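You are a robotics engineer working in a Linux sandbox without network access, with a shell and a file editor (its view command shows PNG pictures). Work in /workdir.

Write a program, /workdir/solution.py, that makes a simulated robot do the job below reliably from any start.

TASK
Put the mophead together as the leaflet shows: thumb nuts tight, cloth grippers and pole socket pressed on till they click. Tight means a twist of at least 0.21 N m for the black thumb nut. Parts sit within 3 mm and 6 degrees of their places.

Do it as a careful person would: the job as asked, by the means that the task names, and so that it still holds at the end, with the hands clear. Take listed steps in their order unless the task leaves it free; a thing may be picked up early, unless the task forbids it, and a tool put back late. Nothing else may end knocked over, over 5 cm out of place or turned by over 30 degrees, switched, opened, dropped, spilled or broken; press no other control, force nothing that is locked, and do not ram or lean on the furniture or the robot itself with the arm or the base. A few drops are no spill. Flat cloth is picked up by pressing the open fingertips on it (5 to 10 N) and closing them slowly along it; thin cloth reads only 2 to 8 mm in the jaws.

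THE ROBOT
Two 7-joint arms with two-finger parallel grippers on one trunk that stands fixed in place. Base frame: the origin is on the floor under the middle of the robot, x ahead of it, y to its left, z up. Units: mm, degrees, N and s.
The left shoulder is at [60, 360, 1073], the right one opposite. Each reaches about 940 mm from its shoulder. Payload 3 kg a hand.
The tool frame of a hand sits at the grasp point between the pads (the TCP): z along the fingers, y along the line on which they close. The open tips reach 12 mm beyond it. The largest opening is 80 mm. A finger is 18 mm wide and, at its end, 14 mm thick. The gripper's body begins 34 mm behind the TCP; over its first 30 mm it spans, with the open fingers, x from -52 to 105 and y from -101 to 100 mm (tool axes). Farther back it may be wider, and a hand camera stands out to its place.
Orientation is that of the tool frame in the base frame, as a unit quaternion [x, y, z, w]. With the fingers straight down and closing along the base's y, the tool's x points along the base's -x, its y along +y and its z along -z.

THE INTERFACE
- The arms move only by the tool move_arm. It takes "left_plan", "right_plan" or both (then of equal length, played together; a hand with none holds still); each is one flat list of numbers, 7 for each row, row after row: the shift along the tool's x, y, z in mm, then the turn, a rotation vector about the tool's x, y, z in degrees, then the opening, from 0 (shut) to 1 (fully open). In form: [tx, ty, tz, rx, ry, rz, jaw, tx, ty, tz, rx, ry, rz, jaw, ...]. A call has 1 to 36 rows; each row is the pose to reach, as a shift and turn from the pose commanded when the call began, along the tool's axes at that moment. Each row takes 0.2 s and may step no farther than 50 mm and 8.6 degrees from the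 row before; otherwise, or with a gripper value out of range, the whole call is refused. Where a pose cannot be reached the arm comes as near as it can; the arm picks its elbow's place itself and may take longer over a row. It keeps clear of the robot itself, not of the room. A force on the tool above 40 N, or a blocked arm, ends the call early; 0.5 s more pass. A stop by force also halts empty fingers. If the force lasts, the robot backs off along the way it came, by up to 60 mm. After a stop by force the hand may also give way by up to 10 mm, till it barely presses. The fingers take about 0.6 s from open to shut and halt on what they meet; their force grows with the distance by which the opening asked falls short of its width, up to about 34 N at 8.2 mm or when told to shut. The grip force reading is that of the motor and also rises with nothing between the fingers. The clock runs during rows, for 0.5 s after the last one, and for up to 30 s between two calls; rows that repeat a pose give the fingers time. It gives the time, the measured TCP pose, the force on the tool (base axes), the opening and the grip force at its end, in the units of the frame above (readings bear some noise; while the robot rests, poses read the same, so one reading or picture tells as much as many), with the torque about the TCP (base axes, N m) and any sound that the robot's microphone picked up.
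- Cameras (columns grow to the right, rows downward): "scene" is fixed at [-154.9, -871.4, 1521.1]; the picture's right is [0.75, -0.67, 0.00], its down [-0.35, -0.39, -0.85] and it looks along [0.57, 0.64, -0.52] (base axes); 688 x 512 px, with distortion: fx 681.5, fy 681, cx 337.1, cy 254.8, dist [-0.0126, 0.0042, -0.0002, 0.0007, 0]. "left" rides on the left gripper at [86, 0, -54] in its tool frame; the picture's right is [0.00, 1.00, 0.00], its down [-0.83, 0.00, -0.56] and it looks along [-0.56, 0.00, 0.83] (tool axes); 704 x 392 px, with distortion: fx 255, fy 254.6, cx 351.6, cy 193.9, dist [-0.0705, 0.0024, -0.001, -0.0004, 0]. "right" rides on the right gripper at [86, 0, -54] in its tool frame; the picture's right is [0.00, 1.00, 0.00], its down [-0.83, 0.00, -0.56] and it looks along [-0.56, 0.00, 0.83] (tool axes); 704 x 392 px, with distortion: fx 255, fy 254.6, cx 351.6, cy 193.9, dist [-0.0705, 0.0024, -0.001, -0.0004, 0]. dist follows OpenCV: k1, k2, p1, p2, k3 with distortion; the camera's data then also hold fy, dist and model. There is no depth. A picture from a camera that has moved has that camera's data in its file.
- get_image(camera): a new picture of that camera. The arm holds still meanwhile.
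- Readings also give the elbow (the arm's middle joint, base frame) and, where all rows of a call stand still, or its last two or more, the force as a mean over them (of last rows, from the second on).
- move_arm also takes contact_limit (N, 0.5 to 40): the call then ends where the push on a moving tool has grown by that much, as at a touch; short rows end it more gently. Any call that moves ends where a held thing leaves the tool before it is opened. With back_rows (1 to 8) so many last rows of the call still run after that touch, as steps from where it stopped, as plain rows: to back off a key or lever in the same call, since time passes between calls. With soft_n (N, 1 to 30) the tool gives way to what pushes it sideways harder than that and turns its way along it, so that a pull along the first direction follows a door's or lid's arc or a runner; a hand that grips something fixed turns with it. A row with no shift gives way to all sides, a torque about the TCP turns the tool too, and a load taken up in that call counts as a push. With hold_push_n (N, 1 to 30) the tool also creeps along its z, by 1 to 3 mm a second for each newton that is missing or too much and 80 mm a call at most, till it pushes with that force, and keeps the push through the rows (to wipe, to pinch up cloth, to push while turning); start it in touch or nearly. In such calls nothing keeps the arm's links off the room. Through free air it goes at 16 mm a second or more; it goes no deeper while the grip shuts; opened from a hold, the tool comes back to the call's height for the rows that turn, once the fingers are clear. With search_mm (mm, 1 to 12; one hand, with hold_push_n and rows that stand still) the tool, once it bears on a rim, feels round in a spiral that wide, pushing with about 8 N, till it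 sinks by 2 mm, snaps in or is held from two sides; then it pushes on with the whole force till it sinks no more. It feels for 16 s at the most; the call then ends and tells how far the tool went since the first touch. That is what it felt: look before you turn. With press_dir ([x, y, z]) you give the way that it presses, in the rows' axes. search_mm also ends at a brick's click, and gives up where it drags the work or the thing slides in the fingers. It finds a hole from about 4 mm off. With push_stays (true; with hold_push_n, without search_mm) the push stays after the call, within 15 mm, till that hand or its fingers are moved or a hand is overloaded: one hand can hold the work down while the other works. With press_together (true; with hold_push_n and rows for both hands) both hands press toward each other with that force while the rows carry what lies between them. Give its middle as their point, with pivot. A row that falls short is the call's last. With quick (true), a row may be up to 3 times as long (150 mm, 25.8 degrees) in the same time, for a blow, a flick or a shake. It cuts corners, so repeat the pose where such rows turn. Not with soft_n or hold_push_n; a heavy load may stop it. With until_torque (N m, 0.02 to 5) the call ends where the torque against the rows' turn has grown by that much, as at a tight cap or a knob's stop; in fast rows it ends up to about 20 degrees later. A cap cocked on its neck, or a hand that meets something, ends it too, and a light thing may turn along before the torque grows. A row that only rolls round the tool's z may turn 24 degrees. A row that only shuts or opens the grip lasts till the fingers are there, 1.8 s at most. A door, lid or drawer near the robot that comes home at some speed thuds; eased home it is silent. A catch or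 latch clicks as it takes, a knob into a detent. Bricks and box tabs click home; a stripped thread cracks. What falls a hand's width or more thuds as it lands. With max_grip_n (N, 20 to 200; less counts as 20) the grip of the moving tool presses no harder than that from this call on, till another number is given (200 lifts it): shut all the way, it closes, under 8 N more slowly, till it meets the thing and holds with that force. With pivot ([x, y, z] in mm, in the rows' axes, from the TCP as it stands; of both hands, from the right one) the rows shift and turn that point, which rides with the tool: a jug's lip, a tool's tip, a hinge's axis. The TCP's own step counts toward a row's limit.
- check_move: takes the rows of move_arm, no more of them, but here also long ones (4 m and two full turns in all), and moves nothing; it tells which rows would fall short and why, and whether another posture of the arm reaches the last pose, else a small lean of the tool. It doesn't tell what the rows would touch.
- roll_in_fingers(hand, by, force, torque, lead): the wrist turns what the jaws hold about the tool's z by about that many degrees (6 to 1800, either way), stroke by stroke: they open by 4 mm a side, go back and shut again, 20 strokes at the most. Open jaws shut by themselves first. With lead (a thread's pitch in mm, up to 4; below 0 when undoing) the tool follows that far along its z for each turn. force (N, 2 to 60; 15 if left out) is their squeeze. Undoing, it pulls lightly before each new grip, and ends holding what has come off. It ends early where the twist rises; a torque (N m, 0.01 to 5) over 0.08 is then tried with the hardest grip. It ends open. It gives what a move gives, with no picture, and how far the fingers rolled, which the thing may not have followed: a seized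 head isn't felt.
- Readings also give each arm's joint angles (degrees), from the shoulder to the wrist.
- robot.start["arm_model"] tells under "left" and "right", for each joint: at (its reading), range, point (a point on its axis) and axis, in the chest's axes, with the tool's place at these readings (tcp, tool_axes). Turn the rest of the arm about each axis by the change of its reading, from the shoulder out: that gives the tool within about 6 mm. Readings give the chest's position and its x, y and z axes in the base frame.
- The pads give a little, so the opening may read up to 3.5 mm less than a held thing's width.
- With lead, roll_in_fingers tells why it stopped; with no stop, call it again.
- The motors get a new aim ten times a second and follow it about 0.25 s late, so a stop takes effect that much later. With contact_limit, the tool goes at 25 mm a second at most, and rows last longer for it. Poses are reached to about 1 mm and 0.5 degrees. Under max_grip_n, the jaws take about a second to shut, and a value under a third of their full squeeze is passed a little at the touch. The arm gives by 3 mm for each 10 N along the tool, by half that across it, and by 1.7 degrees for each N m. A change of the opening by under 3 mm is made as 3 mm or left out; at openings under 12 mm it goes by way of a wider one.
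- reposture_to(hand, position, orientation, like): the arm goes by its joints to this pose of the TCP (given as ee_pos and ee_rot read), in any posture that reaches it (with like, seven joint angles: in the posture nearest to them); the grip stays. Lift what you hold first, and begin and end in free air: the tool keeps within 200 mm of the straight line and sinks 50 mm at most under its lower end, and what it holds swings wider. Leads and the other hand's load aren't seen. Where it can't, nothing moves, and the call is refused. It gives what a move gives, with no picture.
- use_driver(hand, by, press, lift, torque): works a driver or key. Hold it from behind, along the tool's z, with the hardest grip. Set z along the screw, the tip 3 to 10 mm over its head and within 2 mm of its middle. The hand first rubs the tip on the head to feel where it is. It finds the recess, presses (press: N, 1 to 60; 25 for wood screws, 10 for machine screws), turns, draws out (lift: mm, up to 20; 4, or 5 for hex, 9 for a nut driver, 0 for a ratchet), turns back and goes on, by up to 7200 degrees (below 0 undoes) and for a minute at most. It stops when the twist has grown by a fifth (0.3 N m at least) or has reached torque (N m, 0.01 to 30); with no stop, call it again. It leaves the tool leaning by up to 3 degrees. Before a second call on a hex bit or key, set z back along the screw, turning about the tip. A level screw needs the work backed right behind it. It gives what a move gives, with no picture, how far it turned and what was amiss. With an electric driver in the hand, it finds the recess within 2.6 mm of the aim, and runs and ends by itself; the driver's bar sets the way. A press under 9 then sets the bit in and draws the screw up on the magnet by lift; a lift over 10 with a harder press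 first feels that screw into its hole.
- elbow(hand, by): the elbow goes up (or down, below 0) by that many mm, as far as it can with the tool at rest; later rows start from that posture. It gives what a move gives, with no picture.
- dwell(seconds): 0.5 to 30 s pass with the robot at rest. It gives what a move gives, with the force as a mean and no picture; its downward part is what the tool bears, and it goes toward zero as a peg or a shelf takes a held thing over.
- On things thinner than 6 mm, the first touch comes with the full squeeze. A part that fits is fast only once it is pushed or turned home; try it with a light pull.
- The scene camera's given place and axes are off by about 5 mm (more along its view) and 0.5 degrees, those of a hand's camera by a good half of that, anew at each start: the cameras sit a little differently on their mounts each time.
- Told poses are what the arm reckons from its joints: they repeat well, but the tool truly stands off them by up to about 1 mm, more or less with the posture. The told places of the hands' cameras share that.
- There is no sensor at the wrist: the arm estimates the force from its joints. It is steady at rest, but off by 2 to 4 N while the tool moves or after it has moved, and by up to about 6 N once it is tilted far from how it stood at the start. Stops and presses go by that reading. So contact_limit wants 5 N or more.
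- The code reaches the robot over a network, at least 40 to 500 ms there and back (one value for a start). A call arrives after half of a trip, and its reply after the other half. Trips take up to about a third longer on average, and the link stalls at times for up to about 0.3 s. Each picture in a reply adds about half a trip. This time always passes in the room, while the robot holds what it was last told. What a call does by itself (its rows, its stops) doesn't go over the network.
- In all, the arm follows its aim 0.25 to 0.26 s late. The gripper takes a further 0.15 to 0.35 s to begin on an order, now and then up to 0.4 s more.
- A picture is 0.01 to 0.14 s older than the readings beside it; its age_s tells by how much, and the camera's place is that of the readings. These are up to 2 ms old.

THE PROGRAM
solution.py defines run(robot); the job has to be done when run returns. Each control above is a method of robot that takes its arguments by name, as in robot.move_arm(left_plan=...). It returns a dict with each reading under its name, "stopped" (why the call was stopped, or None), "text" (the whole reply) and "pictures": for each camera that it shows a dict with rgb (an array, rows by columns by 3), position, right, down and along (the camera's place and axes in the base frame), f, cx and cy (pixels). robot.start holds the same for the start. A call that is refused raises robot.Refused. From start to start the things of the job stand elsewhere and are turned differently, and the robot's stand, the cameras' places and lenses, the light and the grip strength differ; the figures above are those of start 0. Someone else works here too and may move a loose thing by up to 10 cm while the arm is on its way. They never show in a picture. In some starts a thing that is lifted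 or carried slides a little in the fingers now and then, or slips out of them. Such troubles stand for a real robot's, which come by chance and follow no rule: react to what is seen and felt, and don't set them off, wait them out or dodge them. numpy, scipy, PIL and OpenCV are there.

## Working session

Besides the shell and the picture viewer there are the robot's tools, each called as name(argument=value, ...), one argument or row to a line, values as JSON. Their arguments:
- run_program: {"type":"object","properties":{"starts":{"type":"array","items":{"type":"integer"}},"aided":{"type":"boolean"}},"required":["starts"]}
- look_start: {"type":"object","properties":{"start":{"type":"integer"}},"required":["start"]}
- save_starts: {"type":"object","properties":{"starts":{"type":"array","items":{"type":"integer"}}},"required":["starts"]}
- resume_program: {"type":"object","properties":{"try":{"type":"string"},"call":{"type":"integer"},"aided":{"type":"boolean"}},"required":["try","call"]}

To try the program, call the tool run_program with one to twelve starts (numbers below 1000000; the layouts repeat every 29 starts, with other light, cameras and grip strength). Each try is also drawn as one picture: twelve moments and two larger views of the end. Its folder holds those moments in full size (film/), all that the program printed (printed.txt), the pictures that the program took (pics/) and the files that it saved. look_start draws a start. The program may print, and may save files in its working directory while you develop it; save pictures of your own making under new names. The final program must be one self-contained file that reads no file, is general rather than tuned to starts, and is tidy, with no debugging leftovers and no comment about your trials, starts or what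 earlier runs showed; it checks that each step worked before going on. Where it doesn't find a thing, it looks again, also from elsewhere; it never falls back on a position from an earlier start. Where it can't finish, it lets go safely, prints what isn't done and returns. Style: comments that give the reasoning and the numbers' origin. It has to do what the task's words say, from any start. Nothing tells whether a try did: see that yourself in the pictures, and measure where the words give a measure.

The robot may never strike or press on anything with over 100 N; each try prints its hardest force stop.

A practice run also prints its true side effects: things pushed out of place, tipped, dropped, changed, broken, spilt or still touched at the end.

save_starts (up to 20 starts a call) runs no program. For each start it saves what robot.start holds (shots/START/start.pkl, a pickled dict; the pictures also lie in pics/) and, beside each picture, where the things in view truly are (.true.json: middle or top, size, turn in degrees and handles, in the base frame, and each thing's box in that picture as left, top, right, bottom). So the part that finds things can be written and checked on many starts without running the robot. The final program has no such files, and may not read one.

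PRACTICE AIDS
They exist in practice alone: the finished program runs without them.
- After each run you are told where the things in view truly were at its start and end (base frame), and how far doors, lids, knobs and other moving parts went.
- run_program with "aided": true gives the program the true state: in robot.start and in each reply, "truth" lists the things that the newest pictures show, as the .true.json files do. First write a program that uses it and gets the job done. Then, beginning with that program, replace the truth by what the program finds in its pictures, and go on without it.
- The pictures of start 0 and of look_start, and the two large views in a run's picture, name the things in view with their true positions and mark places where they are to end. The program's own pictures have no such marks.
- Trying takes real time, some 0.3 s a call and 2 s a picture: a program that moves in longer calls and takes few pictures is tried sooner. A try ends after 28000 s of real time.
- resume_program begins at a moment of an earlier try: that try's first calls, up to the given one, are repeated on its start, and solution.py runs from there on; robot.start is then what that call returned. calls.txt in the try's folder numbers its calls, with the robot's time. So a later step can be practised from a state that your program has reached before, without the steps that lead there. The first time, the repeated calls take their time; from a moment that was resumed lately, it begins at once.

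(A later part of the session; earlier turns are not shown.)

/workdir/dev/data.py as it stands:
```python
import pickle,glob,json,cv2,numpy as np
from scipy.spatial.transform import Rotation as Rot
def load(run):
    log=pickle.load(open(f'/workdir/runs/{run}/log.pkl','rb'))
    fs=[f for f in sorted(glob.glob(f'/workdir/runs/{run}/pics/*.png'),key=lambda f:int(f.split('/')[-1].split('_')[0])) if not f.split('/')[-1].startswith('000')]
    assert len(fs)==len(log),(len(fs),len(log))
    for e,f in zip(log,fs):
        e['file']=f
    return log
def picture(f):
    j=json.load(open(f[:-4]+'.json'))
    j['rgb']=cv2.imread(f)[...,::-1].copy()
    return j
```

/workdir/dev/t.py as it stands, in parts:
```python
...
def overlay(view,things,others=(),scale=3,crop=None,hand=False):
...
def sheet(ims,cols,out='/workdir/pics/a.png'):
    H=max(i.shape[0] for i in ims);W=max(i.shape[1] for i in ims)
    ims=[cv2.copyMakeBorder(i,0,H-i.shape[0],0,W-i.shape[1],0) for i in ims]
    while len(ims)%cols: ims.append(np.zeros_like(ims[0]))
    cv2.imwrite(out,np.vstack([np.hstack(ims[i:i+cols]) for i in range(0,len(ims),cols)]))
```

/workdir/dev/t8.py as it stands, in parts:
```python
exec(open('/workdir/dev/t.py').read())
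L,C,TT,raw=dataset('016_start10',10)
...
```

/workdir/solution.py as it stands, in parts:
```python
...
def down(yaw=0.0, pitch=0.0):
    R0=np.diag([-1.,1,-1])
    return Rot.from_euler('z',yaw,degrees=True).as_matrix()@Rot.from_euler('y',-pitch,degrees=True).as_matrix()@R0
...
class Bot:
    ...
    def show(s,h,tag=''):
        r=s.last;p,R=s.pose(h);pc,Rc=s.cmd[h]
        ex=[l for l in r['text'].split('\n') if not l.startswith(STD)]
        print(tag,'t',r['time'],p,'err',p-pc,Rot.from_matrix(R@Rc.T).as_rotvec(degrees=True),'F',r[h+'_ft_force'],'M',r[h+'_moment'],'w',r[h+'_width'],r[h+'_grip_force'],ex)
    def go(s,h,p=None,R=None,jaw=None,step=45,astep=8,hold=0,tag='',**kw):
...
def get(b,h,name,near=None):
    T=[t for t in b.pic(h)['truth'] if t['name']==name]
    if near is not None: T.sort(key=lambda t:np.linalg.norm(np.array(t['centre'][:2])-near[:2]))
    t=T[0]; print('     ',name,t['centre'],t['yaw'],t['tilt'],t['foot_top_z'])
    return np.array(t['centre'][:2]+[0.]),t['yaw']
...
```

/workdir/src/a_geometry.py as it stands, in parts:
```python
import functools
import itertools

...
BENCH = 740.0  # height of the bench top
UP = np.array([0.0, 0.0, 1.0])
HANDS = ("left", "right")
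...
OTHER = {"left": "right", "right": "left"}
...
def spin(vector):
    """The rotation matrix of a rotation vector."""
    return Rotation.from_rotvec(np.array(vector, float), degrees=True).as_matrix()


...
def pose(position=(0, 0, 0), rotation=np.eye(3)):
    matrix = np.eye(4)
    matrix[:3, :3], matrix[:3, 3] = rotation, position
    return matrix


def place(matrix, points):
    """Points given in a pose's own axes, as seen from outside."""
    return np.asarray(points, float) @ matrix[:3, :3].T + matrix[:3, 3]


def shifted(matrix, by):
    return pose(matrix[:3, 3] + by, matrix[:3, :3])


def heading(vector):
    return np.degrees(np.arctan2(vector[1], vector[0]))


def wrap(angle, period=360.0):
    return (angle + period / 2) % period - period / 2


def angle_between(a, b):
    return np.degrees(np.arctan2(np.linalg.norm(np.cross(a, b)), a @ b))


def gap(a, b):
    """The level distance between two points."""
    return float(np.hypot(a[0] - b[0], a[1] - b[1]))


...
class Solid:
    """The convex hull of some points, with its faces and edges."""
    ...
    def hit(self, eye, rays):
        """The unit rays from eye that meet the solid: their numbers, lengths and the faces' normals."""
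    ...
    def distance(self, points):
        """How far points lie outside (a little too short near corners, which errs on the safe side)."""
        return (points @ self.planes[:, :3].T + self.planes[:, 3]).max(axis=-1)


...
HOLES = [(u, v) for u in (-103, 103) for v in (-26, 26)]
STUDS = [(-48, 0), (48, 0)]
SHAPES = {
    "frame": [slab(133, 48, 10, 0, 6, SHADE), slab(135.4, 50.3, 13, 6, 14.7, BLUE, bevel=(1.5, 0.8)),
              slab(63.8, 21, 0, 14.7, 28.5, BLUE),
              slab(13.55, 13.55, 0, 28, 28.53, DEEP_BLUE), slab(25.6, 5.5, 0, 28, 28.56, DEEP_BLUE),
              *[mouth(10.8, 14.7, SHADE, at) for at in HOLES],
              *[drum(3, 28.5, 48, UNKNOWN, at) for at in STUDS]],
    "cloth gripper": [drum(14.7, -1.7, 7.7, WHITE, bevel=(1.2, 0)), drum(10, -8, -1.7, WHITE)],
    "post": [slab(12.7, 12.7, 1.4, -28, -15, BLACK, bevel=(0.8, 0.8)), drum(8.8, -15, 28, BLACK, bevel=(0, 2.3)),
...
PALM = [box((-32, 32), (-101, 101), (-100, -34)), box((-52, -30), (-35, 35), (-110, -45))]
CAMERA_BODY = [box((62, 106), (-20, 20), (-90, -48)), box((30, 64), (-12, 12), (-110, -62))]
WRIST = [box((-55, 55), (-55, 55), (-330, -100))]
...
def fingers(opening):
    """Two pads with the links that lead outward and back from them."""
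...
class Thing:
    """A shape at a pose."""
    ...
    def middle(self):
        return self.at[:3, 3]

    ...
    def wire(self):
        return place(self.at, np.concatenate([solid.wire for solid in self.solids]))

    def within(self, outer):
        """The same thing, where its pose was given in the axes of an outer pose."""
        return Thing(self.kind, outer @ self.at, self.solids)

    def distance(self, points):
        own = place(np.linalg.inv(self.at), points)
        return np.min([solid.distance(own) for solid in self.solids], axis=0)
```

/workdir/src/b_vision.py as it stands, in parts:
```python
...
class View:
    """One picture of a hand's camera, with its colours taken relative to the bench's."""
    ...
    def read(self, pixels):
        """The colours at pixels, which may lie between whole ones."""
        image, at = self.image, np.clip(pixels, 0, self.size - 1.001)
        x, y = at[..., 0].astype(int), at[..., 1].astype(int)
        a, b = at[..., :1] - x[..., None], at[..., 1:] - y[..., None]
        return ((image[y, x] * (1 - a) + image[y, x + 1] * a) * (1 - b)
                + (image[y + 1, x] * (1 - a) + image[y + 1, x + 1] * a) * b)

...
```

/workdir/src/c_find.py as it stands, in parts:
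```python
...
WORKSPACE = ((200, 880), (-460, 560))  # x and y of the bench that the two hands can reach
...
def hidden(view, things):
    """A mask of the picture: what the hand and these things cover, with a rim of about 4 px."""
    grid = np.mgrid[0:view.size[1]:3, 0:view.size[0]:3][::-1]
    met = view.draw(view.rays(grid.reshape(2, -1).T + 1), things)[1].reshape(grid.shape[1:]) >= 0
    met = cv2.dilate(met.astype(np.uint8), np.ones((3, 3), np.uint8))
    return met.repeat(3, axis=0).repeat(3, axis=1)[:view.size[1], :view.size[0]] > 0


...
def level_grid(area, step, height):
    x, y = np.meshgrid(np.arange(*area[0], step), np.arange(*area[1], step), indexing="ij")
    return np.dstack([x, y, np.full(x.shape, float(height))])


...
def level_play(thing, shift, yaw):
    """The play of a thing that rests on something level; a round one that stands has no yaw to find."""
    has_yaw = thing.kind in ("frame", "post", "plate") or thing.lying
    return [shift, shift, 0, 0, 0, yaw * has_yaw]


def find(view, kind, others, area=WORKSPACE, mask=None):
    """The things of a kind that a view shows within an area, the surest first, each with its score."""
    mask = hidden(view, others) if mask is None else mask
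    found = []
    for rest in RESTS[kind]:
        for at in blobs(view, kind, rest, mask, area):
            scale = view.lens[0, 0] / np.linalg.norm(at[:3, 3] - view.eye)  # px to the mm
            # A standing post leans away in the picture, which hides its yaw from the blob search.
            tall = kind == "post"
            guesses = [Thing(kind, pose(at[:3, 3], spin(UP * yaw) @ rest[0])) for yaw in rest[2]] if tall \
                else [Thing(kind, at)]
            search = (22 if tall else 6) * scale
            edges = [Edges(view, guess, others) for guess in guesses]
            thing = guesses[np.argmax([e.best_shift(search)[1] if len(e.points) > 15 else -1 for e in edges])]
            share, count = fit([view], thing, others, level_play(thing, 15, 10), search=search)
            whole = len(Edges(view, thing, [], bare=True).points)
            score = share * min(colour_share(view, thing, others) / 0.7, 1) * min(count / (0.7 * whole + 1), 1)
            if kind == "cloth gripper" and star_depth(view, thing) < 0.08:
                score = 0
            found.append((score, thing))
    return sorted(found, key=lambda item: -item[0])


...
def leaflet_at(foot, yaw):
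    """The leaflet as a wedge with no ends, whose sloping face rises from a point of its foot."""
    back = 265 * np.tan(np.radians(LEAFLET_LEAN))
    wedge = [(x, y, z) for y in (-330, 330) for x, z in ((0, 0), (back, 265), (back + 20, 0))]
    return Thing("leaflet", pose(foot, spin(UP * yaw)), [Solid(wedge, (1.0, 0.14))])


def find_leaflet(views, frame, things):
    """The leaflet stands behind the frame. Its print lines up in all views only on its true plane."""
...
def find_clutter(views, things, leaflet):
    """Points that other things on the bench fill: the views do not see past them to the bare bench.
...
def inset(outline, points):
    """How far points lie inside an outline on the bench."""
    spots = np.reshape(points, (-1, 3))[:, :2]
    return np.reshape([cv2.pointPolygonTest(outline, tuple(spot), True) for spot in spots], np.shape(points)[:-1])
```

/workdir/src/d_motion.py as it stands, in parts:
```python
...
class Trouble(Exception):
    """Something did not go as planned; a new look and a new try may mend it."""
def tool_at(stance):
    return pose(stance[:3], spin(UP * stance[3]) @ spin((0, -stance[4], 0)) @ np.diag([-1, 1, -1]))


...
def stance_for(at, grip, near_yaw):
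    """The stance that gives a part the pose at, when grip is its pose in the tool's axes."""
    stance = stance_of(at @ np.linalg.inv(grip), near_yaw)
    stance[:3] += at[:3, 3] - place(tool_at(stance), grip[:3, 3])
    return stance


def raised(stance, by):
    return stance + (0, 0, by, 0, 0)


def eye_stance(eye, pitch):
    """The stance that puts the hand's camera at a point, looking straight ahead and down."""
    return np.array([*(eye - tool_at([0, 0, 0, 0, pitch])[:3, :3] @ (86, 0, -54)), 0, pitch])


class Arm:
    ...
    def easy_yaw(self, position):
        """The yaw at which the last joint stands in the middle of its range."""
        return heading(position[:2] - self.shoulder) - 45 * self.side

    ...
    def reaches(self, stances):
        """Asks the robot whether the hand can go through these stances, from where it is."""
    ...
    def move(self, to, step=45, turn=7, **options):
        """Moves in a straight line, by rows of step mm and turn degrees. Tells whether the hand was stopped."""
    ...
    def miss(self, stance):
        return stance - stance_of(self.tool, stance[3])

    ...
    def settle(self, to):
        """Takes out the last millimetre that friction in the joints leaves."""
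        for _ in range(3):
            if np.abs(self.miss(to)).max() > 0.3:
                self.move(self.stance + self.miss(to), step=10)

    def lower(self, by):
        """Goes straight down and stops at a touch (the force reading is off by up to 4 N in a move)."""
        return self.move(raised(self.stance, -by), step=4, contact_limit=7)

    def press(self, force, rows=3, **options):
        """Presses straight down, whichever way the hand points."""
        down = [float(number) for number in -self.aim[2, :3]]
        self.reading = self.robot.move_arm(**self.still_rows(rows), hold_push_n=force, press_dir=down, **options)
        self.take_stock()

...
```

```bash
cd /workdir && cat > src/e_job.py <<'EOF'


# ---------------------------------------------------------------------------
# The bench as the robot knows it
# ---------------------------------------------------------------------------

class Room:
    """All that a hand has to keep clear of."""

    def __init__(self, things, clutter):
        self.things = things
        self.points = np.concatenate([clutter, *[thing.wire() for thing in things]])

    def clearance(self, stance, opening, load=None):
        tool = tool_at(stance)
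        moving = [Thing("hand", tool, PALM + CAMERA_BODY + WRIST + fingers(round(opening)))]
        moving += [load.within(tool)] if load else []
        corners = np.concatenate([thing.corners() for thing in moving])
        low, high = corners.min(axis=0) - 30, corners.max(axis=0) + 30
        near = self.points[np.all((self.points > low) & (self.points < high), axis=1)]
        corners = corners[corners[:, 2] < 1010]  # nothing stands higher than the leaflet
        return min(*[thing.distance(near).min(initial=30) for thing in moving],
                   *[thing.distance(corners).min(initial=30) for thing in self.things])


class Scene:
    """The frame with what is mounted on it, the loose parts, and everything else."""

    def __init__(self):
        self.frame = self.leaflet = self.outline = None
        self.mounted, self.loose, self.rests = [], [], []
        self.clutter = np.zeros((0, 3))

    def things(self, without=None):
        return [thing for thing in (self.frame, *self.loose, *self.rests, self.leaflet)
                if thing is not None and thing is not without]

    def room(self, without=None):
        return Room(self.things(without), self.clutter)

    def frame_solids(self):
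        return SHAPES["frame"] + [Solid(place(seat.at, solid.points), solid.colour)
                                  for seat in self.mounted for solid in seat.solids]

    def mount(self, seat):
        self.mounted.append(seat)
        self.frame.solids = self.frame_solids()


# ---------------------------------------------------------------------------
# The job
# ---------------------------------------------------------------------------

# For each kind: its width between the jaws; how far over its middle the TCP takes it, so that the tips stay
# 2 mm off what lies under them; how far over its seat it first meets the frame; how far over its seat it
# comes to rest before it is pressed or screwed home.
Handling = collections.namedtuple("Handling", "width above entry rest")
HANDLING = {"cloth gripper": Handling(29, 12, 7, 3), "post": Handling(18, 20, 14, 0),
            "plate": Handling(42, 9.5, 42, 0), "nut": Handling(28, 8, 11, 6),
            "ring": Handling(30, 8, 34, 0), "socket": Handling(28, 3, 21, 11)}
CLICKS = ("cloth gripper", "socket")

# The leaflet's steps in their order; each seat is a part at its place in the frame's axes.
SEATS = [*[Thing("cloth gripper", pose((*hole, 16))) for hole in HOLES],
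         Thing("post", pose((0, 0, 43))), Thing("plate", pose((0, 0, 33))),
         *[Thing("nut", pose((*stud, 43))) for stud in STUDS],
         Thing("ring", pose((0, 0, 43))), Thing("socket", pose((0, 0, 85)))]

# Where the cameras go to see all of the bench, and with which pitch.
SURVEY = [("left", (400, 220, 1060), -34), ("right", (400, -180, 1060), -34), ("left", (560, 430, 1060), -22),
          ("left", (590, 200, 1070), -18), ("right", (590, -180, 1070), -18)]
HOVER = 72  # over a grasp: the camera sees the part in front of the fingers and its neighbours around it


def turned(at, angle):
    return at @ pose(rotation=spin(UP * angle))


class Job:
    def __init__(self, robot):
        self.robot = robot
        self.arms = {name: Arm(robot, name) for name in HANDS}
        self.scene = Scene()
        self.calibrated = set()
        self.ribs_known = False

    # ----- getting about -----

    def travel(self, arm, to):
        """Goes from free air to free air by the lowest way that keeps 15 mm off everything."""
        if self.scene.leaflet is None:  # the first looks are taken from over all that stands on the bench
            return arm.go(to)
        room = self.scene.room()

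        def clearance(stance):
            return room.clearance(stance, max(arm.opening, arm.width), arm.load)

        start = arm.stance
        enough = min(15, clearance(start) - 1, clearance(to) - 1)
        count = int(max(gap(start, to), 2 * np.abs(to - start)[3:].max()) / 20) + 2
        for height in np.arange(min(start[2], to[2]), 1100, 20):
            first, second = (raised(stance, max(height - stance[2], 0)) for stance in (start, to))
            if all(clearance(stance) >= enough for stance in np.linspace(first, second, count)):
                break
        for stance in (first, second, to):
            if np.abs(stance - arm.stance).max() > 0.01:
                arm.go(stance)

    def make_room_for(self, arm):
        other = self.arms[OTHER[arm.name]]
        self.travel(other, other.park)

    def withdraw(self, arm):
        """Straight up, out of the work."""
        arm.go(raised(arm.stance, max(50, 830 - arm.stance[2])))

    # ----- looking -----

    def survey(self):
        """Looks all over the bench and learns anew where everything is."""
        scene, views = self.scene, []
        for name, eye, pitch in SURVEY:
            arm = self.arms[name]
            self.travel(arm, eye_stance(eye, pitch))
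            views.append(arm.look())
        self.find_frame(views)
        scene.leaflet, _ = find_leaflet(views, scene.frame, [scene.frame])
        for arm in self.arms.values():
            if arm.name not in self.calibrated:
                views += self.calibrate(arm)
        scene.leaflet, _ = find_leaflet(views, scene.frame, [scene.frame])
        self.find_parts(views[:len(SURVEY)])
        scene.clutter, scene.outline = find_clutter(views, scene.things(scene.leaflet), scene.leaflet)

    def find_frame(self, views):
        scene = self.scene
        solids = scene.frame_solids()
        score, frame = max((hit for view in views for hit in find(view, "frame", [], solids=solids)),
                           key=lambda hit: hit[0], default=(0, None))
        if score < 0.45:
            raise Trouble("the frame is not to be seen")
        # The frame is alike from both ends; keep its ends named as they were.
        frame.at = turned(frame.at, 180 * (abs(wrap(frame.yaw - (scene.frame.yaw if scene.frame else 90))) > 90))
        scene.frame = frame

    def calibrate(self, arm):
        """Four looks at the frame, from two heights and three sides, tell how the camera sits on the hand."""
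        frame = self.scene.frame
        self.make_room_for(arm)
        views = []
        for ahead, height, yaw, pitch in ((0, 885, 0, -20), (10, 865, 45, 0), (10, 865, -45, 0), (20, 845, 0, 0)):
            self.travel(arm, np.array([frame.middle[0] + ahead, frame.middle[1], height, yaw, pitch]))
            views.append(arm.look())
        share, _ = fit(views, frame, [], level_play(frame, 10, 5), search=20, calibrate=True)
        if share < 0.75:
            arm.camera.error = np.eye(4)
            raise Trouble(f"the {arm.name} camera's looks at the frame do not agree")
        self.calibrated.add(arm.name)
        return views

    def find_parts(self, views):
        """Finds the parts that are neither mounted nor held; the large ones first, as they may hide small ones."""
        scene = self.scene
        scene.loose = []
        placed = [thing.kind for thing in scene.mounted + [arm.load for arm in self.arms.values() if arm.load]]
        for kind in ("post", "plate", "socket", "cloth gripper", "ring", "nut"):
            wanted = [seat.kind for seat in SEATS].count(kind) - placed.count(kind)
            if not wanted:
                continue
            others = scene.things()
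            hits = sorted((hit for view in views for hit in find(view, kind, others)), key=lambda hit: -hit[0])
            for score, part in hits:
                if wanted and score > 0.7 and all(thing.distance(part.middle) > 5 for thing in scene.loose):
                    fit(views, part, others, level_play(part, 4, 4))
                    scene.loose.append(part)
                    wanted -= 1
                    if kind == "plate" and part.middle[2] > BENCH + 10:
                        scene.rests = [Thing("rest", shifted(part.at, -16 * UP))]
        self.ribs_known = False

    def locate(self, arm, part, within):
        """Looks at a loose part from near by, where it ought to lie within so many mm."""
        view = arm.look()
        search = within * view.lens[0, 0] / np.linalg.norm(part.middle - view.eye)
        share, count = fit([view], part, self.scene.things(part), level_play(part, within, within), search=search)
        if share < 0.55 or count < 25:
            raise Trouble(f"the {part.kind} is not where it was seen")
        return view

    def follow_frame(self, arm, view):
        frame = self.scene.frame
        seen = Thing("frame", frame.at, frame.solids)
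        others = self.scene.things(frame) + ([arm.load.within(view.tool)] if arm.load else [])
        share, count = fit([view], seen, others, level_play(frame, 5, 2), search=15)
        if share < 0.55 or count < 60:
            raise Trouble("the frame is not where it was seen")
        frame.at = seen.at

    def follow_load(self, arm, view):
        """Finds the held part anew between the jaws, where it can slide and turn only along the pads."""
        part = arm.load.within(view.tool)
        share, count = fit([view], part, self.scene.things(), [2, 0, 2, 0, 4, 0], view.tool[:3, :3], search=8)
        if share < 0.5 or count < 15:
            raise Trouble(f"the {part.kind} does not sit in the jaws as it did")
        arm.load = part.within(np.linalg.inv(view.tool))

    # ----- planning -----

    def merit(self, room, arm, stance, opening):
        """How good a stance is: room for the hand counts most. None if it will not do."""
        strain = arm.strain(stance) if stance[4] > -60 else (stance[3] + 120) / 80
        clearance = room.clearance(stance, opening) if strain <= 1 else 0
        return min(clearance, 15) - 6 * strain ** 2 if clearance > 2 else None

    def grasps(self, arm, part, offset=0):
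        """The stances at which an arm can take a part, the best first, each with its merit."""
        handling, room = HANDLING[part.kind], self.scene.room(part)
        turns = [180] if offset else (0, 180) if part.lying or part.kind == "plate" else range(0, 360, 15)
        position = part.middle + UP * handling.above + part.axis * offset
        easy = arm.easy_yaw(position)
        stances = [np.array([*position, easy + wrap(part.yaw + turn - easy), 0]) for turn in turns]
        rated = [(self.merit(room, arm, stance, handling.width + 14), stance) for stance in stances]
        return sorted([item for item in rated if item[0] is not None], key=lambda item: -item[0])

    def seatings(self, arm, seat, grip):
        """The stances at which an arm can bring a part that it holds so into a seat, as for grasps."""
        goal, room = self.scene.frame.at @ seat.at, self.scene.room()
        turns = (0, 180) if seat.kind in ("post", "plate") else range(0, 360, 15)
        near = -90 if seat.kind == "socket" else arm.easy_yaw(goal[:3, 3])
        stances = [stance_for(turned(goal, turn), grip, near) for turn in turns]
        if seat.kind == "socket":
            stances = [stance for stance in stances if -125 < stance[3] < -55 and arm.name == "right"]
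        rated = [(self.merit(room, arm, raised(stance, 6), HANDLING[seat.kind].width + 8), stance)
                 for stance in stances]
        return sorted([item for item in rated if item[0] is not None], key=lambda item: -item[0])

    def plan(self, parts, seat):
        """The best arm, part and grasp for a seat; None if no arm can both take a part and bring it there."""
        plans = []
        for part, arm in itertools.product(parts, self.arms.values()):
            for merit, grasp in self.grasps(arm, part, 22 * (part.kind == "socket"))[:1]:
                grip = np.linalg.inv(tool_at(grasp)) @ part.at
                for seat_merit, stance in self.seatings(arm, seat, grip)[:1]:
                    plans.append((merit + seat_merit - gap(grasp, stance) / 40, arm, part, grasp))
        return max(plans, key=lambda plan: plan[0])[1:] if plans else None

    # ----- handling -----

    def approach(self, arm, part, grasp):
        """Brings the open jaws round a part, looking at it on the way down. Gives the last view."""
        grip = np.linalg.inv(tool_at(grasp)) @ part.at
        self.make_room_for(arm)
        arm.opening = HANDLING[part.kind].width + 14
        self.travel(arm, raised(grasp, HOVER))
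        self.locate(arm, part, 10)
        arm.go(raised(stance_for(part.at, grip, grasp[3]), 30))
        self.locate(arm, part, 3)
        grasp = stance_for(part.at, grip, grasp[3])
        if arm.move(raised(grasp, 1), step=5, contact_limit=8):
            raise Trouble(f"the hand met something on its way down to the {part.kind}")
        arm.settle(grasp)
        return self.locate(arm, part, 3)

    def take(self, arm, part):
        arm.grip(0)
        if not -4.5 < arm.width - HANDLING[part.kind].width < 2:  # the pads give by up to 3.5 mm
            raise Trouble(f"the jaws closed to {arm.width} mm on the {part.kind}")
        self.scene.loose.remove(part)
        arm.load = part.within(np.linalg.inv(arm.tool))
        arm.load.at[1, 3] = 0  # the jaws have centred it
        self.follow_load(arm, arm.look())
        arm.go(raised(arm.stance, HOVER - 10))

    def let_go(self, arm):
        arm.grip(HANDLING[arm.load.kind].width + 8)
        arm.load = None

    def set_down(self, arm, seat=None):
        """Puts the held part on the nearest free spot; with a seat, on one from which it can be brought there."""
        scene, kind, room = self.scene, arm.load.kind, self.scene.room()
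        spots = level_grid(WORKSPACE, 30, BENCH).reshape(-1, 3)
        for spot in sorted(spots[inset(scene.outline, spots) > 60], key=lambda spot: gap(spot, arm.stance)):
            if np.linalg.norm(room.points[:, :2] - spot[:2], axis=1).min() < 50 or scene.leaflet.distance(spot) < 50:
                continue
            for turn in (0, 45, -45, 90, -90, 135, -135):
                stance = np.array([*spot, arm.easy_yaw(spot) + turn, 0])
                stance[2] += BENCH - arm.load.within(tool_at(stance)).corners()[:, 2].min()
                part = arm.load.within(tool_at(stance))
                if (arm.strain(stance) < 0.95 and room.clearance(stance, HANDLING[kind].width + 14, arm.load) > 15
                        and (seat is None or self.plan([part], seat))):
                    self.travel(arm, raised(stance, 40))
                    arm.go(raised(stance, 12))
                    arm.lower(16)
                    scene.loose.append(arm.load.within(arm.tool))
                    self.let_go(arm)
                    return self.withdraw(arm)
        raise Trouble(f"there is no free spot for the {kind}")

    def fetch(self, seat):
        """Picks up a part for a seat and gives the arm that holds it."""
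        for _ in range(4):
            parts = [part for part in self.scene.loose if part.kind == seat.kind]
            if not parts:
                raise Trouble(f"no loose {seat.kind} is to be seen")
            plan = self.plan(parts, seat)
            ready = plan is not None
            if not ready:  # lay it elsewhere first
                choices = [(merit, arm, part, grasp) for part in parts for arm in self.arms.values()
                           for merit, grasp in self.grasps(arm, part)]
                if not choices:
                    raise Trouble(f"no hand can get at the {seat.kind}")
                plan = max(choices, key=lambda choice: choice[0])[1:]
            arm, part, grasp = plan
            view = self.approach(arm, part, grasp)
            if seat.kind == "socket" and self.turn_ribs(view, part):
                self.withdraw(arm)
                continue
            self.take(arm, part)
            if ready:
                return arm
            self.set_down(arm, seat)
        raise Trouble(f"the {seat.kind} could not be taken as it has to be")

    def turn_ribs(self, view, socket):
        """Makes the socket's axis point to its ribbed end, where the bore is wide. True if it had to be turned."""
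        ribs_near = bore_radius(view, socket) > 10.3
        if ribs_near == (socket.axis @ (view.eye - socket.middle) > 0):
            return False
        socket.at = socket.at @ pose(rotation=spin((180, 0, 0)))
        return True

    def put(self, arm, seat):
        """Brings the held part into its seat and lets go. Tells whether it clicked."""
        scene, handling = self.scene, HANDLING[seat.kind]
        self.make_room_for(arm)
        for _, stance in self.seatings(arm, seat, arm.load.at):
            way = [raised(stance, handling.entry + 30)]
            if seat.kind == "socket":  # the wrist can only turn level once it points across the bench
                way.insert(0, np.array([stance[0] - 50, stance[1] - 60, 900, -45, -20]))
            if arm.reaches([*way, stance]):
                break
        else:
            raise Trouble(f"the {arm.name} hand cannot bring the {seat.kind} to its place")
        goal = np.linalg.inv(scene.frame.at) @ tool_at(stance) @ arm.load.at
        for stance in way:
            self.travel(arm, stance)

        def over_seat(height):
            return raised(stance_for(scene.frame.at @ goal, arm.load.at, arm.stance[3]), height)

        def height():
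            return arm.load.within(arm.tool).middle[2] - BENCH - seat.middle[2]

        for _ in range(3):
            for look in range(4):
                view = arm.look()
                self.follow_load(arm, view)
                self.follow_frame(arm, view)
                if look and np.abs(arm.miss(over_seat(handling.entry + 4))).max() < 0.5:
                    break
                if not look:
                    arm.go(over_seat(handling.entry + 4))
                arm.settle(over_seat(handling.entry + 4))
            arm.lower(handling.entry + 6)
            note("lowered", height=height(), force=arm.reading[arm.name + "_ft_force"])
            if seat.kind in CLICKS:
                arm.press(28, search_mm=3)
                note("pressed", height=height(), clicked=arm.clicked, text=extra(arm))
            elif height() > handling.rest + 2.5:
                arm.press(8, search_mm=3)
                note("searched", height=height(), text=extra(arm))
            clicked = arm.clicked
            if clicked or height() < handling.rest + 2.5:
                self.let_go(arm)
                self.withdraw(arm)
                return clicked
            arm.go(raised(arm.stance, handling.entry + 25 - height()))
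        raise Trouble(f"the {seat.kind} does not go into its place")

    def touch_down(self, arm, spot, yaw, pitch=0):
        """Sets the shut fingers on a point of the frame, given in its axes."""
        def stance(height):
            return np.array([*(place(self.scene.frame.at, spot) + UP * (12 + height)), yaw, pitch])

        self.make_room_for(arm)
        arm.opening = 0
        self.travel(arm, stance(60))
        self.follow_frame(arm, arm.look())
        arm.go(stance(15))
        arm.settle(stance(15))
        if not arm.lower(20):
            raise Trouble("the fingers found nothing to press on")

    def press_home(self, seat):
        """Presses a part home from above, where it slid in the jaws before it clicked."""
        arm = min(self.arms.values(), key=lambda arm: gap(arm.shoulder, place(self.scene.frame.at, seat.middle)))
        top = seat.corners()[:, 2].max()
        self.touch_down(arm, (*seat.middle[:2], top), 0)
        arm.press(30, rows=10)
        clicked = arm.clicked
        note("pressed from above", height=arm.tool[2, 3] - 12 - BENCH - top, clicked=clicked)
        arm.go(raised(arm.stance, 30))
        self.withdraw(arm)
        return clicked

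    def tighten(self, seat):
        """One hand turns the nut stroke by stroke; the other holds the light frame down by its far end."""
        scene = self.scene
        inward = heading(scene.frame.at[:3, :3] @ -seat.middle)
        arm = self.arms["right" if inward > 0 else "left"]
        helper = self.arms[OTHER[arm.name]]
        self.touch_down(helper, (-124 * np.sign(seat.middle[0]), 0, 14.7), wrap(inward + 180), 8)
        helper.press(15, rows=6, push_stays=True)

        def stance(turn, height=0):
            return np.array([*place(scene.frame.at, seat.middle + UP * (9 + height)), inward + turn, 0])

        arm.opening = 38.5
        self.travel(arm, stance(60, 50))
        self.follow_frame(arm, arm.look())
        arm.go(stance(60, 22))
        if arm.move(stance(60), step=5, contact_limit=8):
            raise Trouble("the hand met something on its way down to the nut")
        stops = 0
        for stroke in range(36):
            arm.settle(stance(60))
            arm.grip(0)
            if abs(arm.width - 27) > 3:
                raise Trouble(f"the jaws closed to {arm.width} mm on the nut")
            stopped = arm.move(arm.stance - (0, 0, 0, 120, 0), turn=4 if stops else 8, until_torque=0.3)
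            swept = inward + 60 - arm.stance[3]
            if stopped:
                note("stroke", n=stroke, swept=swept, moment=arm.reading[arm.name + "_moment"], text=extra(arm))
            stops = stops + 1 if stopped and (swept < 35 or not stops) else int(stopped)
            arm.grip(38.5)
            if stops == 2:
                break
            arm.go(stance(60), turn=8)
        self.withdraw(arm)
        helper.go(raised(helper.stance, 30))
        self.withdraw(helper)
        if stops < 2:
            raise Trouble("the nut does not get tight")
        return arm

    def inspect(self, arm, seat, rest=0):
        """Looks whether a part sits in its seat, or so much over it."""
        scene = self.scene
        view = arm.look()
        goal = shifted(scene.frame.at @ seat.at, UP * rest)
        part = Thing(seat.kind, goal)
        share, count = fit([view], part, scene.things(), [2, 2, 2, 3, 3, 0], search=6)
        note("inspect", share=share, count=count, off=part.middle - goal[:3, 3], tilt=angle_between(part.axis, UP))
        if share < 0.5 or np.linalg.norm(part.middle - goal[:3, 3]) > 4:
            raise Trouble(f"the {seat.kind} does not sit in its place")

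    def mount(self, seat):
        arm = next((arm for arm in self.arms.values() if arm.load), None) or self.fetch(seat)
        clicked = self.put(arm, seat)
        self.inspect(arm, seat, 6 * (seat.kind == "nut"))
        self.scene.mount(seat)
        if seat.kind in CLICKS and not clicked:
            self.press_home(seat)
        if seat.kind == "nut":
            self.tighten(seat)

    def recover(self):
        for arm in self.arms.values():
            if arm.load and arm.width < HANDLING[arm.load.kind].width - 6:
                arm.load = None
            if arm.stance[2] < 900:
                if not arm.load and arm.opening == 0 and arm.width > 5:
                    arm.grip(min(arm.width + 10, 80))
                self.withdraw(arm)

    def run(self):
        self.survey()
        for seat in SEATS:
            for attempt in range(3):
                try:
                    if seat not in self.scene.mounted:
                        self.mount(seat)
                    break
                except Trouble as trouble:
                    print(f"{seat.kind}: {trouble}")
                    self.recover()
                    self.survey()
            else:
                print("gave up")
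                return
        for arm in self.arms.values():
            self.travel(arm, arm.park)
        print("done")


def run(robot):
    Job(robot).run()
EOF
python - <<'EOF'
s=open('/workdir/src/a_geometry.py').read()
s=s.replace("import functools\n","import collections\nimport functools\n")
open('/workdir/src/a_geometry.py','w').write(s)
s=open('/workdir/src/c_find.py').read()
s=s.replace("def find(view, kind, others, area=WORKSPACE, mask=None):","def find(view, kind, others, area=WORKSPACE, solids=None):")
s=s.replace("    mask = hidden(view, others) if mask is None else mask\n","    mask = hidden(view, others)\n")
s=s.replace("else [Thing(kind, at)]","else [Thing(kind, at, solids)]")
open('/workdir/src/c_find.py','w').write(s)
EOF
cat > dev/harness.py <<'EOF'


# ===== development harness =====
import pickle, time, traceback
np.set_printoptions(precision=1, suppress=True, linewidth=220)
LOG = dict(looks=[], fits=[], notes=[])
DEV = dict(calls=0, truth=[], time=0, job=None)
NAMES = {'mop frame': 'frame', 'swivel post': 'post', 'keeper plate': 'plate', 'yellow marker ring': 'ring',
         'pole socket': 'socket', 'black thumb nut': 'nut', 'cloth gripper': 'cloth gripper'}


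def fmt(v):
    if isinstance(v, (float, np.floating)): return f"{v:.2f}"
    return str(v)


def note(tag, **kw):
    LOG['notes'].append((DEV['calls'], tag, kw))
    print(f"   [{DEV['calls']} t={DEV['time']:.0f}] {tag}", " ".join(f"{k}={fmt(v)}" for k, v in kw.items()))


def extra(arm):
    return [l[:110] for l in arm.reading['text'].split('\n') if not l.startswith(('time', 'left', 'right', 'chest'))]


class Proxy:
    def __init__(self, robot):
        self._r, self.start, self.Refused = robot, robot.start, robot.Refused

    def __getattr__(self, name):
        f = getattr(self._r, name)

        def call(**kw):
            DEV['calls'] += 1
            r = f(**kw)
            DEV['time'] = r.get('time', DEV['time'])
            if name == 'get_image': DEV['truth'] = r.get('truth', [])
            heard = [l for l in r['text'].split('\n') if l.startswith('heard')]
            if heard: note('sound', heard=heard)
            if r.get('stopped') and 'as was asked' not in r['stopped'] and 'amount asked' not in r['stopped']:
                note('stopped', why=r['stopped'][:150])
            return r
        return call


def dump(t):
    return None if t is None else (t.kind, t.at.copy())


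_look = Arm.look
def look(self):
    v = _look(self)
    sc = DEV['job'].scene
    v.number = len(LOG['looks'])
    v.truth = DEV['truth']
    LOG['looks'].append(dict(call=DEV['calls'], hand=self.name, width=self.width, tool=self.tool, seat=self.camera.seat,
                             error=self.camera.error.copy(), load=dump(self.load), truth=DEV['truth'],
                             things=[dump(t) for t in sc.things()], mounted=[dump(t) for t in sc.mounted],
                             by=[f.name for f in traceback.extract_stack()[-4:-1]]))
    return v
Arm.look = look

_fit = fit
def fit(views, thing, others, play, *a, **kw):
    before = thing.at.copy()
    share, count = _fit(views, thing, others, play, *a, **kw)
    by = traceback.extract_stack()[-2].name
    if by not in ('find',):
        v = views[-1]
        T = [t for t in v.truth if NAMES.get(t['name']) == thing.kind]
        t = min(T, key=lambda t: gap(t['centre'], thing.middle)) if T else None
        LOG['fits'].append(dict(by=by, look=v.number, kind=thing.kind, before=before, at=thing.at.copy(), share=share,
                                count=count, truth=t, tool=v.tool))
        if VERBOSE and by != 'find_parts':
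            err = thing.middle - t['centre'] + UP * 24 * (thing.kind == 'frame') if t else None
            more = {}
            if by == 'follow_load':
                g = np.linalg.inv(v.tool) @ thing.at
                more = dict(grip=g[:3, 3], lean=np.degrees(np.arctan2(g[0, 2], -g[2, 2])), true_tilt=t and t['tilt'])
            note(by, kind=thing.kind, look=v.number, share=share, n=count, moved=thing.middle - before[:3, 3], err=err, **more)
    return share, count

_bore = bore_radius
def bore_radius(view, socket):
    r = _bore(view, socket)
    note('bore', r=r)
    return r

VERBOSE = True
def run(robot):
    job = DEV['job'] = Job(Proxy(robot))
    t0 = time.process_time()
    try:
        job.run()
    except Exception:
        traceback.print_exc(file=__import__('sys').stdout)
    print('END calls', DEV['calls'], 'time', DEV['time'], 'cpu', round(time.process_time() - t0), 'looks', len(LOG['looks']))
    pickle.dump(LOG, open('log.pkl', 'wb'))
EOF
cat > build.sh <<'EOF'
#!/bin/bash
cd /workdir
if [ "$1" = final ]; then cat src/[a-z]_*.py > solution.py; else cat src/[a-z]_*.py dev/harness.py > solution.py; fi
python -c "import ast;ast.parse(open('solution.py').read())"
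EOF
chmod +x build.sh; ./build.sh; python -c "exec(open('solution.py').read())"
```

```text
(no output)
```

run_program(
  starts=[0],
  aided=true,
)

```text
start 0: the program ran to its end; ended at 194 s after 112 calls; force stops 0; side effects: mh grip3 is still touched; picture: runs/017_start0/film.png
truly, at the start (base frame, mm): mop frame middle [603.0, -53.0, 764.0], turned -92.0 degrees; swivel post middle [662.0, 137.0, 768.0], turned -131.0 degrees; keeper plate middle [465.0, -43.0, 756.0], turned -93.0 degrees; yellow marker ring middle [687.0, -255.0, 746.0], turned -149.0 degrees; pole socket middle [553.0, -245.0, 754.0], turned -173.0 degrees; black thumb nut middle [408.0, -55.0, 746.0], turned -4.0 degrees; black thumb nut middle [399.0, -200.0, 746.0], turned 49.0 degrees; cloth gripper middle [567.0, 191.0, 748.0], turned -66.0 degrees; cloth gripper middle [459.0, 93.0, 748.0], turned -115.0 degrees; cloth gripper middle [506.0, 253.0, 748.0], turned -97.0 degrees; cloth gripper middle [404.0, 112.0, 748.0], turned -9.0 degrees; new filter middle [650.0, 290.0, 770.0], turned -90.0 degrees; wooden rest middle [465.0, -43.0, 746.0], turned -93.0 degrees; vacuum motor unit middle [730.0, 400.0, 808.0], turned -90.0 degrees; scrap tray middle [760.0, 255.0, 755.0], turned -90.0 degrees; mophead leaflet middle [837.0, -63.0, 873.0], turned -88.0 degrees
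truly, at the end (base frame, mm): mop frame middle [600.0, -52.0, 764.0], turned -93.0 degrees; swivel post middle [662.0, 137.0, 768.0], turned -131.0 degrees; keeper plate middle [465.0, -43.0, 756.0], turned -93.0 degrees; yellow marker ring middle [687.0, -255.0, 746.0], turned -149.0 degrees; pole socket middle [553.0, -245.0, 754.0], turned -173.0 degrees; black thumb nut middle [408.0, -55.0, 746.0], turned -4.0 degrees; black thumb nut middle [399.0, -200.0, 746.0], turned 49.0 degrees; cloth gripper middle [567.0, 191.0, 748.0], turned -66.0 degrees; cloth gripper middle [620.0, -156.0, 756.0], turned 167.0 degrees; cloth gripper middle [506.0, 253.0, 748.0], turned -97.0 degrees; cloth gripper middle [654.0, -179.0, 978.0], turned -100.0 degrees; new filter middle [650.0, 290.0, 770.0], turned -90.0 degrees; mophead leaflet middle [837.0, -63.0, 873.0], turned -88.0 degrees; scrap tray middle [760.0, 255.0, 755.0], turned -90.0 degrees; vacuum motor unit middle [730.0, 400.0, 808.0], turned -90.0 degrees; crevice nozzle middle [880.0, 220.0, 762.0], turned -90.0 degrees
 0.6 -0.6] grip=[-0.5  0.  12.8] lean=2.47 true_tilt=2
   [43 t=78] follow_frame kind=frame look=17 share=0.90 n=694 moved=[0.1 0.2 0. ] err=[-0.1 -0.1  0. ]
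   [48 t=82] follow_load kind=cloth gripper look=18 share=0.82 n=78 moved=[ 0.8  0.8 -1.3] err=[ 1.2  1.8 -2.4] grip=[-1.7  0.  14. ] lean=2.78 true_tilt=2
   [48 t=82] follow_frame kind=frame look=18 share=0.87 n=548 moved=[-0.3 -0.2  0. ] err=[-0.4 -0.2  0. ]
   [52 t=86] follow_load kind=cloth gripper look=19 share=0.73 n=81 moved=[ 0.3  0.3 -0.3] err=[ 1.1  1.6 -2.1] grip=[-2.2  0.  14.3] lean=3.00 true_tilt=2
   [52 t=86] follow_frame kind=frame look=19 share=0.84 n=539 moved=[0.3 0.1 0. ] err=[-0.1 -0.1  0. ]
   [55 t=88] follow_load kind=cloth gripper look=20 share=0.79 n=79 moved=[ 0.3  0.2 -0.3] err=[ 1.2  2.8 -3.3] grip=[-2.5  0.  14.6] lean=3.12 true_tilt=3
   [55 t=88] follow_frame kind=frame look=20 share=0.87 n=537 moved=[-0.2  0.1  0. ] err=[-0.3 -0.   0. ]
   [59 t=93] lowered height=3.60 force=[0.4, 1.6, -0.4]
   [60 t=98] sound heard=['heard: snap']
   [60 t=98] stopped why=stopped in row 3 (right hand): it sank and bears again, or is held from two sides; the commanded pose is now the measured one
   [60 t=98] pressed height=-2.87 clicked=True text=['the right tool went since the first touch: [-3.7, 2.5, -6.2]', 'heard: snap', 'stopped in row 3 (right hand): it sank and bears again, or is held from two sides; the commanded pose is now t']
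   [63 t=101] inspect kind=cloth gripper look=21 share=0.98 n=98 moved=[-6.   0.   1.3] err=[-1.5 -1.   1.3]
   [63 t=101] inspect share=0.98 count=98 off=[-6.   0.   1.3] tilt=1.04
cloth gripper: the cloth gripper does not sit in its place
   [77 t=135] locate kind=cloth gripper look=27 share=0.76 n=68 moved=[-1.  -1.8  0. ] err=[-0.9 -0.3  0. ]
   [79 t=136] locate kind=cloth gripper look=28 share=0.85 n=80 moved=[-0.1 -0.2  0. ] err=[-1.  -0.5  0. ]
   [84 t=142] locate kind=cloth gripper look=29 share=0.57 n=88 moved=[-0.7 -0.1  0. ] err=[-1.7 -0.6  0. ]
   [86 t=144] follow_load kind=cloth gripper look=30 share=0.40 n=49 moved=[ 0.   0.1 -0.2] err=[-0.9 -0.2 -0.2] grip=[-0.4 -0.  12.8] lean=1.38 true_tilt=0
cloth gripper: the cloth gripper does not sit in the jaws as it did
   [101 t=179] follow_load kind=cloth gripper look=36 share=0.35 n=73 moved=[ 0.   0.  -0.4] err=[ 0.1  1.  36.7] grip=[-0.4 -0.  13. ] lean=2.75 true_tilt=0
cloth gripper: the cloth gripper does not sit in the jaws as it did
gave up
END calls 112 time 194.1 cpu 59 looks 42
```

```bash
cd /workdir && cat > dev/r.py <<'EOF'
exec(open('/workdir/dev/t.py').read())
class Cam: pass
def runlog(run):
    run=sorted(glob.glob(f'/workdir/runs/*{run}'))[-1]
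    L=pickle.load(open(run+'/log.pkl','rb'))
    fs=[f for f in sorted(glob.glob(run+'/pics/*.png'),key=lambda f:int(f.split('/')[-1].split('_')[0])) if not f.split('/')[-1].startswith('000')]
    fs=fs[len(fs)-len(L['looks']):]
    for e,f in zip(L['looks'],fs): e['file']=f
    L['run']=run
    return L
def getview(L,i):
    e=L['looks'][i];c=Cam();c.seat=e['seat'];c.error=e['error'].copy()
    later=[x for x in L['looks'][i:] if x['hand']==e['hand'] and not np.allclose(x['error'],np.eye(4))]
    if np.allclose(c.error,np.eye(4)) and later: c.error=later[0]['error'].copy()
    load=Thing(*e['load']) if e['load'] else None
    v=View(picture(e['file']),c,e['width'],load)
    sc=Scene();sc.mounted=[Thing(*m) for m in e['mounted']]
    T=[]
    for k,at in e['things']:
        if k=='leaflet': T.append(leaflet_at(at[:3,3],heading(at[:3,0])))
        elif k=='frame': T.append(Thing(k,at.copy(),sc.frame_solids()))
        else: T.append(Thing(k,at.copy()))
    v.things,v.load,v.e=T,load,e
    v.fits=[f for f in L['fits'] if f['look']==i]
    return v
def fitted(v):
    return [Thing(f['kind'],f['at'],v.things[0].solids if f['kind']=='frame' else None) for f in v.fits if f['by']!='find_parts']
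def label(im,s):
    cv2.putText(im,str(s),(3,14),0,.5,(0,255,255),1);return im
EOF
cat > dev/show.py <<'EOF'
exec(open('/workdir/dev/r.py').read())
L=runlog(sys.argv[1]);mode=sys.argv[2]
ims=[]
for i in map(int,sys.argv[3:]):
    v=getview(L,i);T=fitted(v)
    if mode=='hand': im=overlay(v,T,scale=3,crop=(282,95,422,245),hand=True)
    elif mode=='mid': im=overlay(v,T,scale=2,crop=(232,50,472,300))
    else: im=overlay(v,T,scale=1)
    ims.append(label(im,i))
sheet(ims,{'hand':4,'mid':3}.get(mode,2))
EOF
head -32 runs/017_start0/printed.txt | cut -c1-200; python dev/show.py 017_start0 hand 15 16 17 18 20 29 30 36
```

```text
   [19 t=28] calibrate kind=frame look=8 share=0.94 n=3218 moved=[1.8 5.8 0. ] err=[1.  0.9 0. ]
   [28 t=45] calibrate kind=frame look=12 share=0.94 n=3140 moved=[-1.2 -1.1  0. ] err=[-0.2 -0.2  0. ]
   [30 t=64] locate kind=cloth gripper look=13 share=0.94 n=69 moved=[-0.2 -1.5  0. ] err=[-0.3 -0.5  0. ]
   [32 t=65] locate kind=cloth gripper look=14 share=0.71 n=80 moved=[-0.6  0.6  0. ] err=[-1.   0.1  0. ]
   [35 t=68] locate kind=cloth gripper look=15 share=0.60 n=90 moved=[0.5 0.2 0. ] err=[-0.4  0.2  0. ]
   [37 t=70] follow_load kind=cloth gripper look=16 share=0.61 n=51 moved=[ 0.  -0.  -0.6] err=[-0.6  0.3 -0.7] grip=[ 0.1  0.  12.3] lean=-1.91 true_tilt=0
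   [43 t=78] follow_load kind=cloth gripper look=17 share=0.58 n=75 moved=[ 0.5  0.4 -0.4] err=[ 0.7  0.6 -0.6] grip=[-0.5  0.  12.8] lean=2.47 true_tilt=2
   [43 t=78] follow_frame kind=frame look=17 share=0.90 n=694 moved=[0.1 0.2 0. ] err=[-0.1 -0.1  0. ]
   [48 t=82] follow_load kind=cloth gripper look=18 share=0.82 n=78 moved=[ 0.8  0.8 -1.3] err=[ 1.2  1.8 -2.4] grip=[-1.7  0.  14. ] lean=2.78 true_tilt=2
   [48 t=82] follow_frame kind=frame look=18 share=0.87 n=548 moved=[-0.3 -0.2  0. ] err=[-0.4 -0.2  0. ]
   [52 t=86] follow_load kind=cloth gripper look=19 share=0.73 n=81 moved=[ 0.3  0.3 -0.3] err=[ 1.1  1.6 -2.1] grip=[-2.2  0.  14.3] lean=3.00 true_tilt=2
   [52 t=86] follow_frame kind=frame look=19 share=0.84 n=539 moved=[0.3 0.1 0. ] err=[-0.1 -0.1  0. ]
   [55 t=88] follow_load kind=cloth gripper look=20 share=0.79 n=79 moved=[ 0.3  0.2 -0.3] err=[ 1.2  2.8 -3.3] grip=[-2.5  0.  14.6] lean=3.12 true_tilt=3
   [55 t=88] follow_frame kind=frame look=20 share=0.87 n=537 moved=[-0.2  0.1  0. ] err=[-0.3 -0.   0. ]
   [59 t=93] lowered height=3.60 force=[0.4, 1.6, -0.4]
   [60 t=98] sound heard=['heard: snap']
   [60 t=98] stopped why=stopped in row 3 (right hand): it sank and bears again, or is held from two sides; the commanded pose is now the measured one
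   [60 t=98] pressed height=-2.87 clicked=True text=['the right tool went since the first touch: [-3.7, 2.5, -6.2]', 'heard: snap', 'stopped in row 3 (right hand): it sank and bears again, or is held 
   [63 t=101] inspect kind=cloth gripper look=21 share=0.98 n=98 moved=[-6.   0.   1.3] err=[-1.5 -1.   1.3]
   [63 t=101] inspect share=0.98 count=98 off=[-6.   0.   1.3] tilt=1.04
cloth gripper: the cloth gripper does not sit in its place
   [77 t=135] locate kind=cloth gripper look=27 share=0.76 n=68 moved=[-1.  -1.8  0. ] err=[-0.9 -0.3  0. ]
   [79 t=136] locate kind=cloth gripper look=28 share=0.85 n=80 moved=[-0.1 -0.2  0. ] err=[-1.  -0.5  0. ]
   [84 t=142] locate kind=cloth gripper look=29 share=0.57 n=88 moved=[-0.7 -0.1  0. ] err=[-1.7 -0.6  0. ]
   [86 t=144] follow_load kind=cloth gripper look=30 share=0.40 n=49 moved=[ 0.   0.1 -0.2] err=[-0.9 -0.2 -0.2] grip=[-0.4 -0.  12.8] lean=1.38 true_tilt=0
cloth gripper: the cloth gripper does not sit in the jaws as it did
   [101 t=179] follow_load kind=cloth gripper look=36 share=0.35 n=73 moved=[ 0.   0.  -0.4] err=[ 0.1  1.  36.7] grip=[-0.4 -0.  13. ] lean=2.75 true_tilt=0
cloth gripper: the cloth gripper does not sit in the jaws as it did
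gave up
END calls 112 time 194.1 cpu 59 looks 42
```

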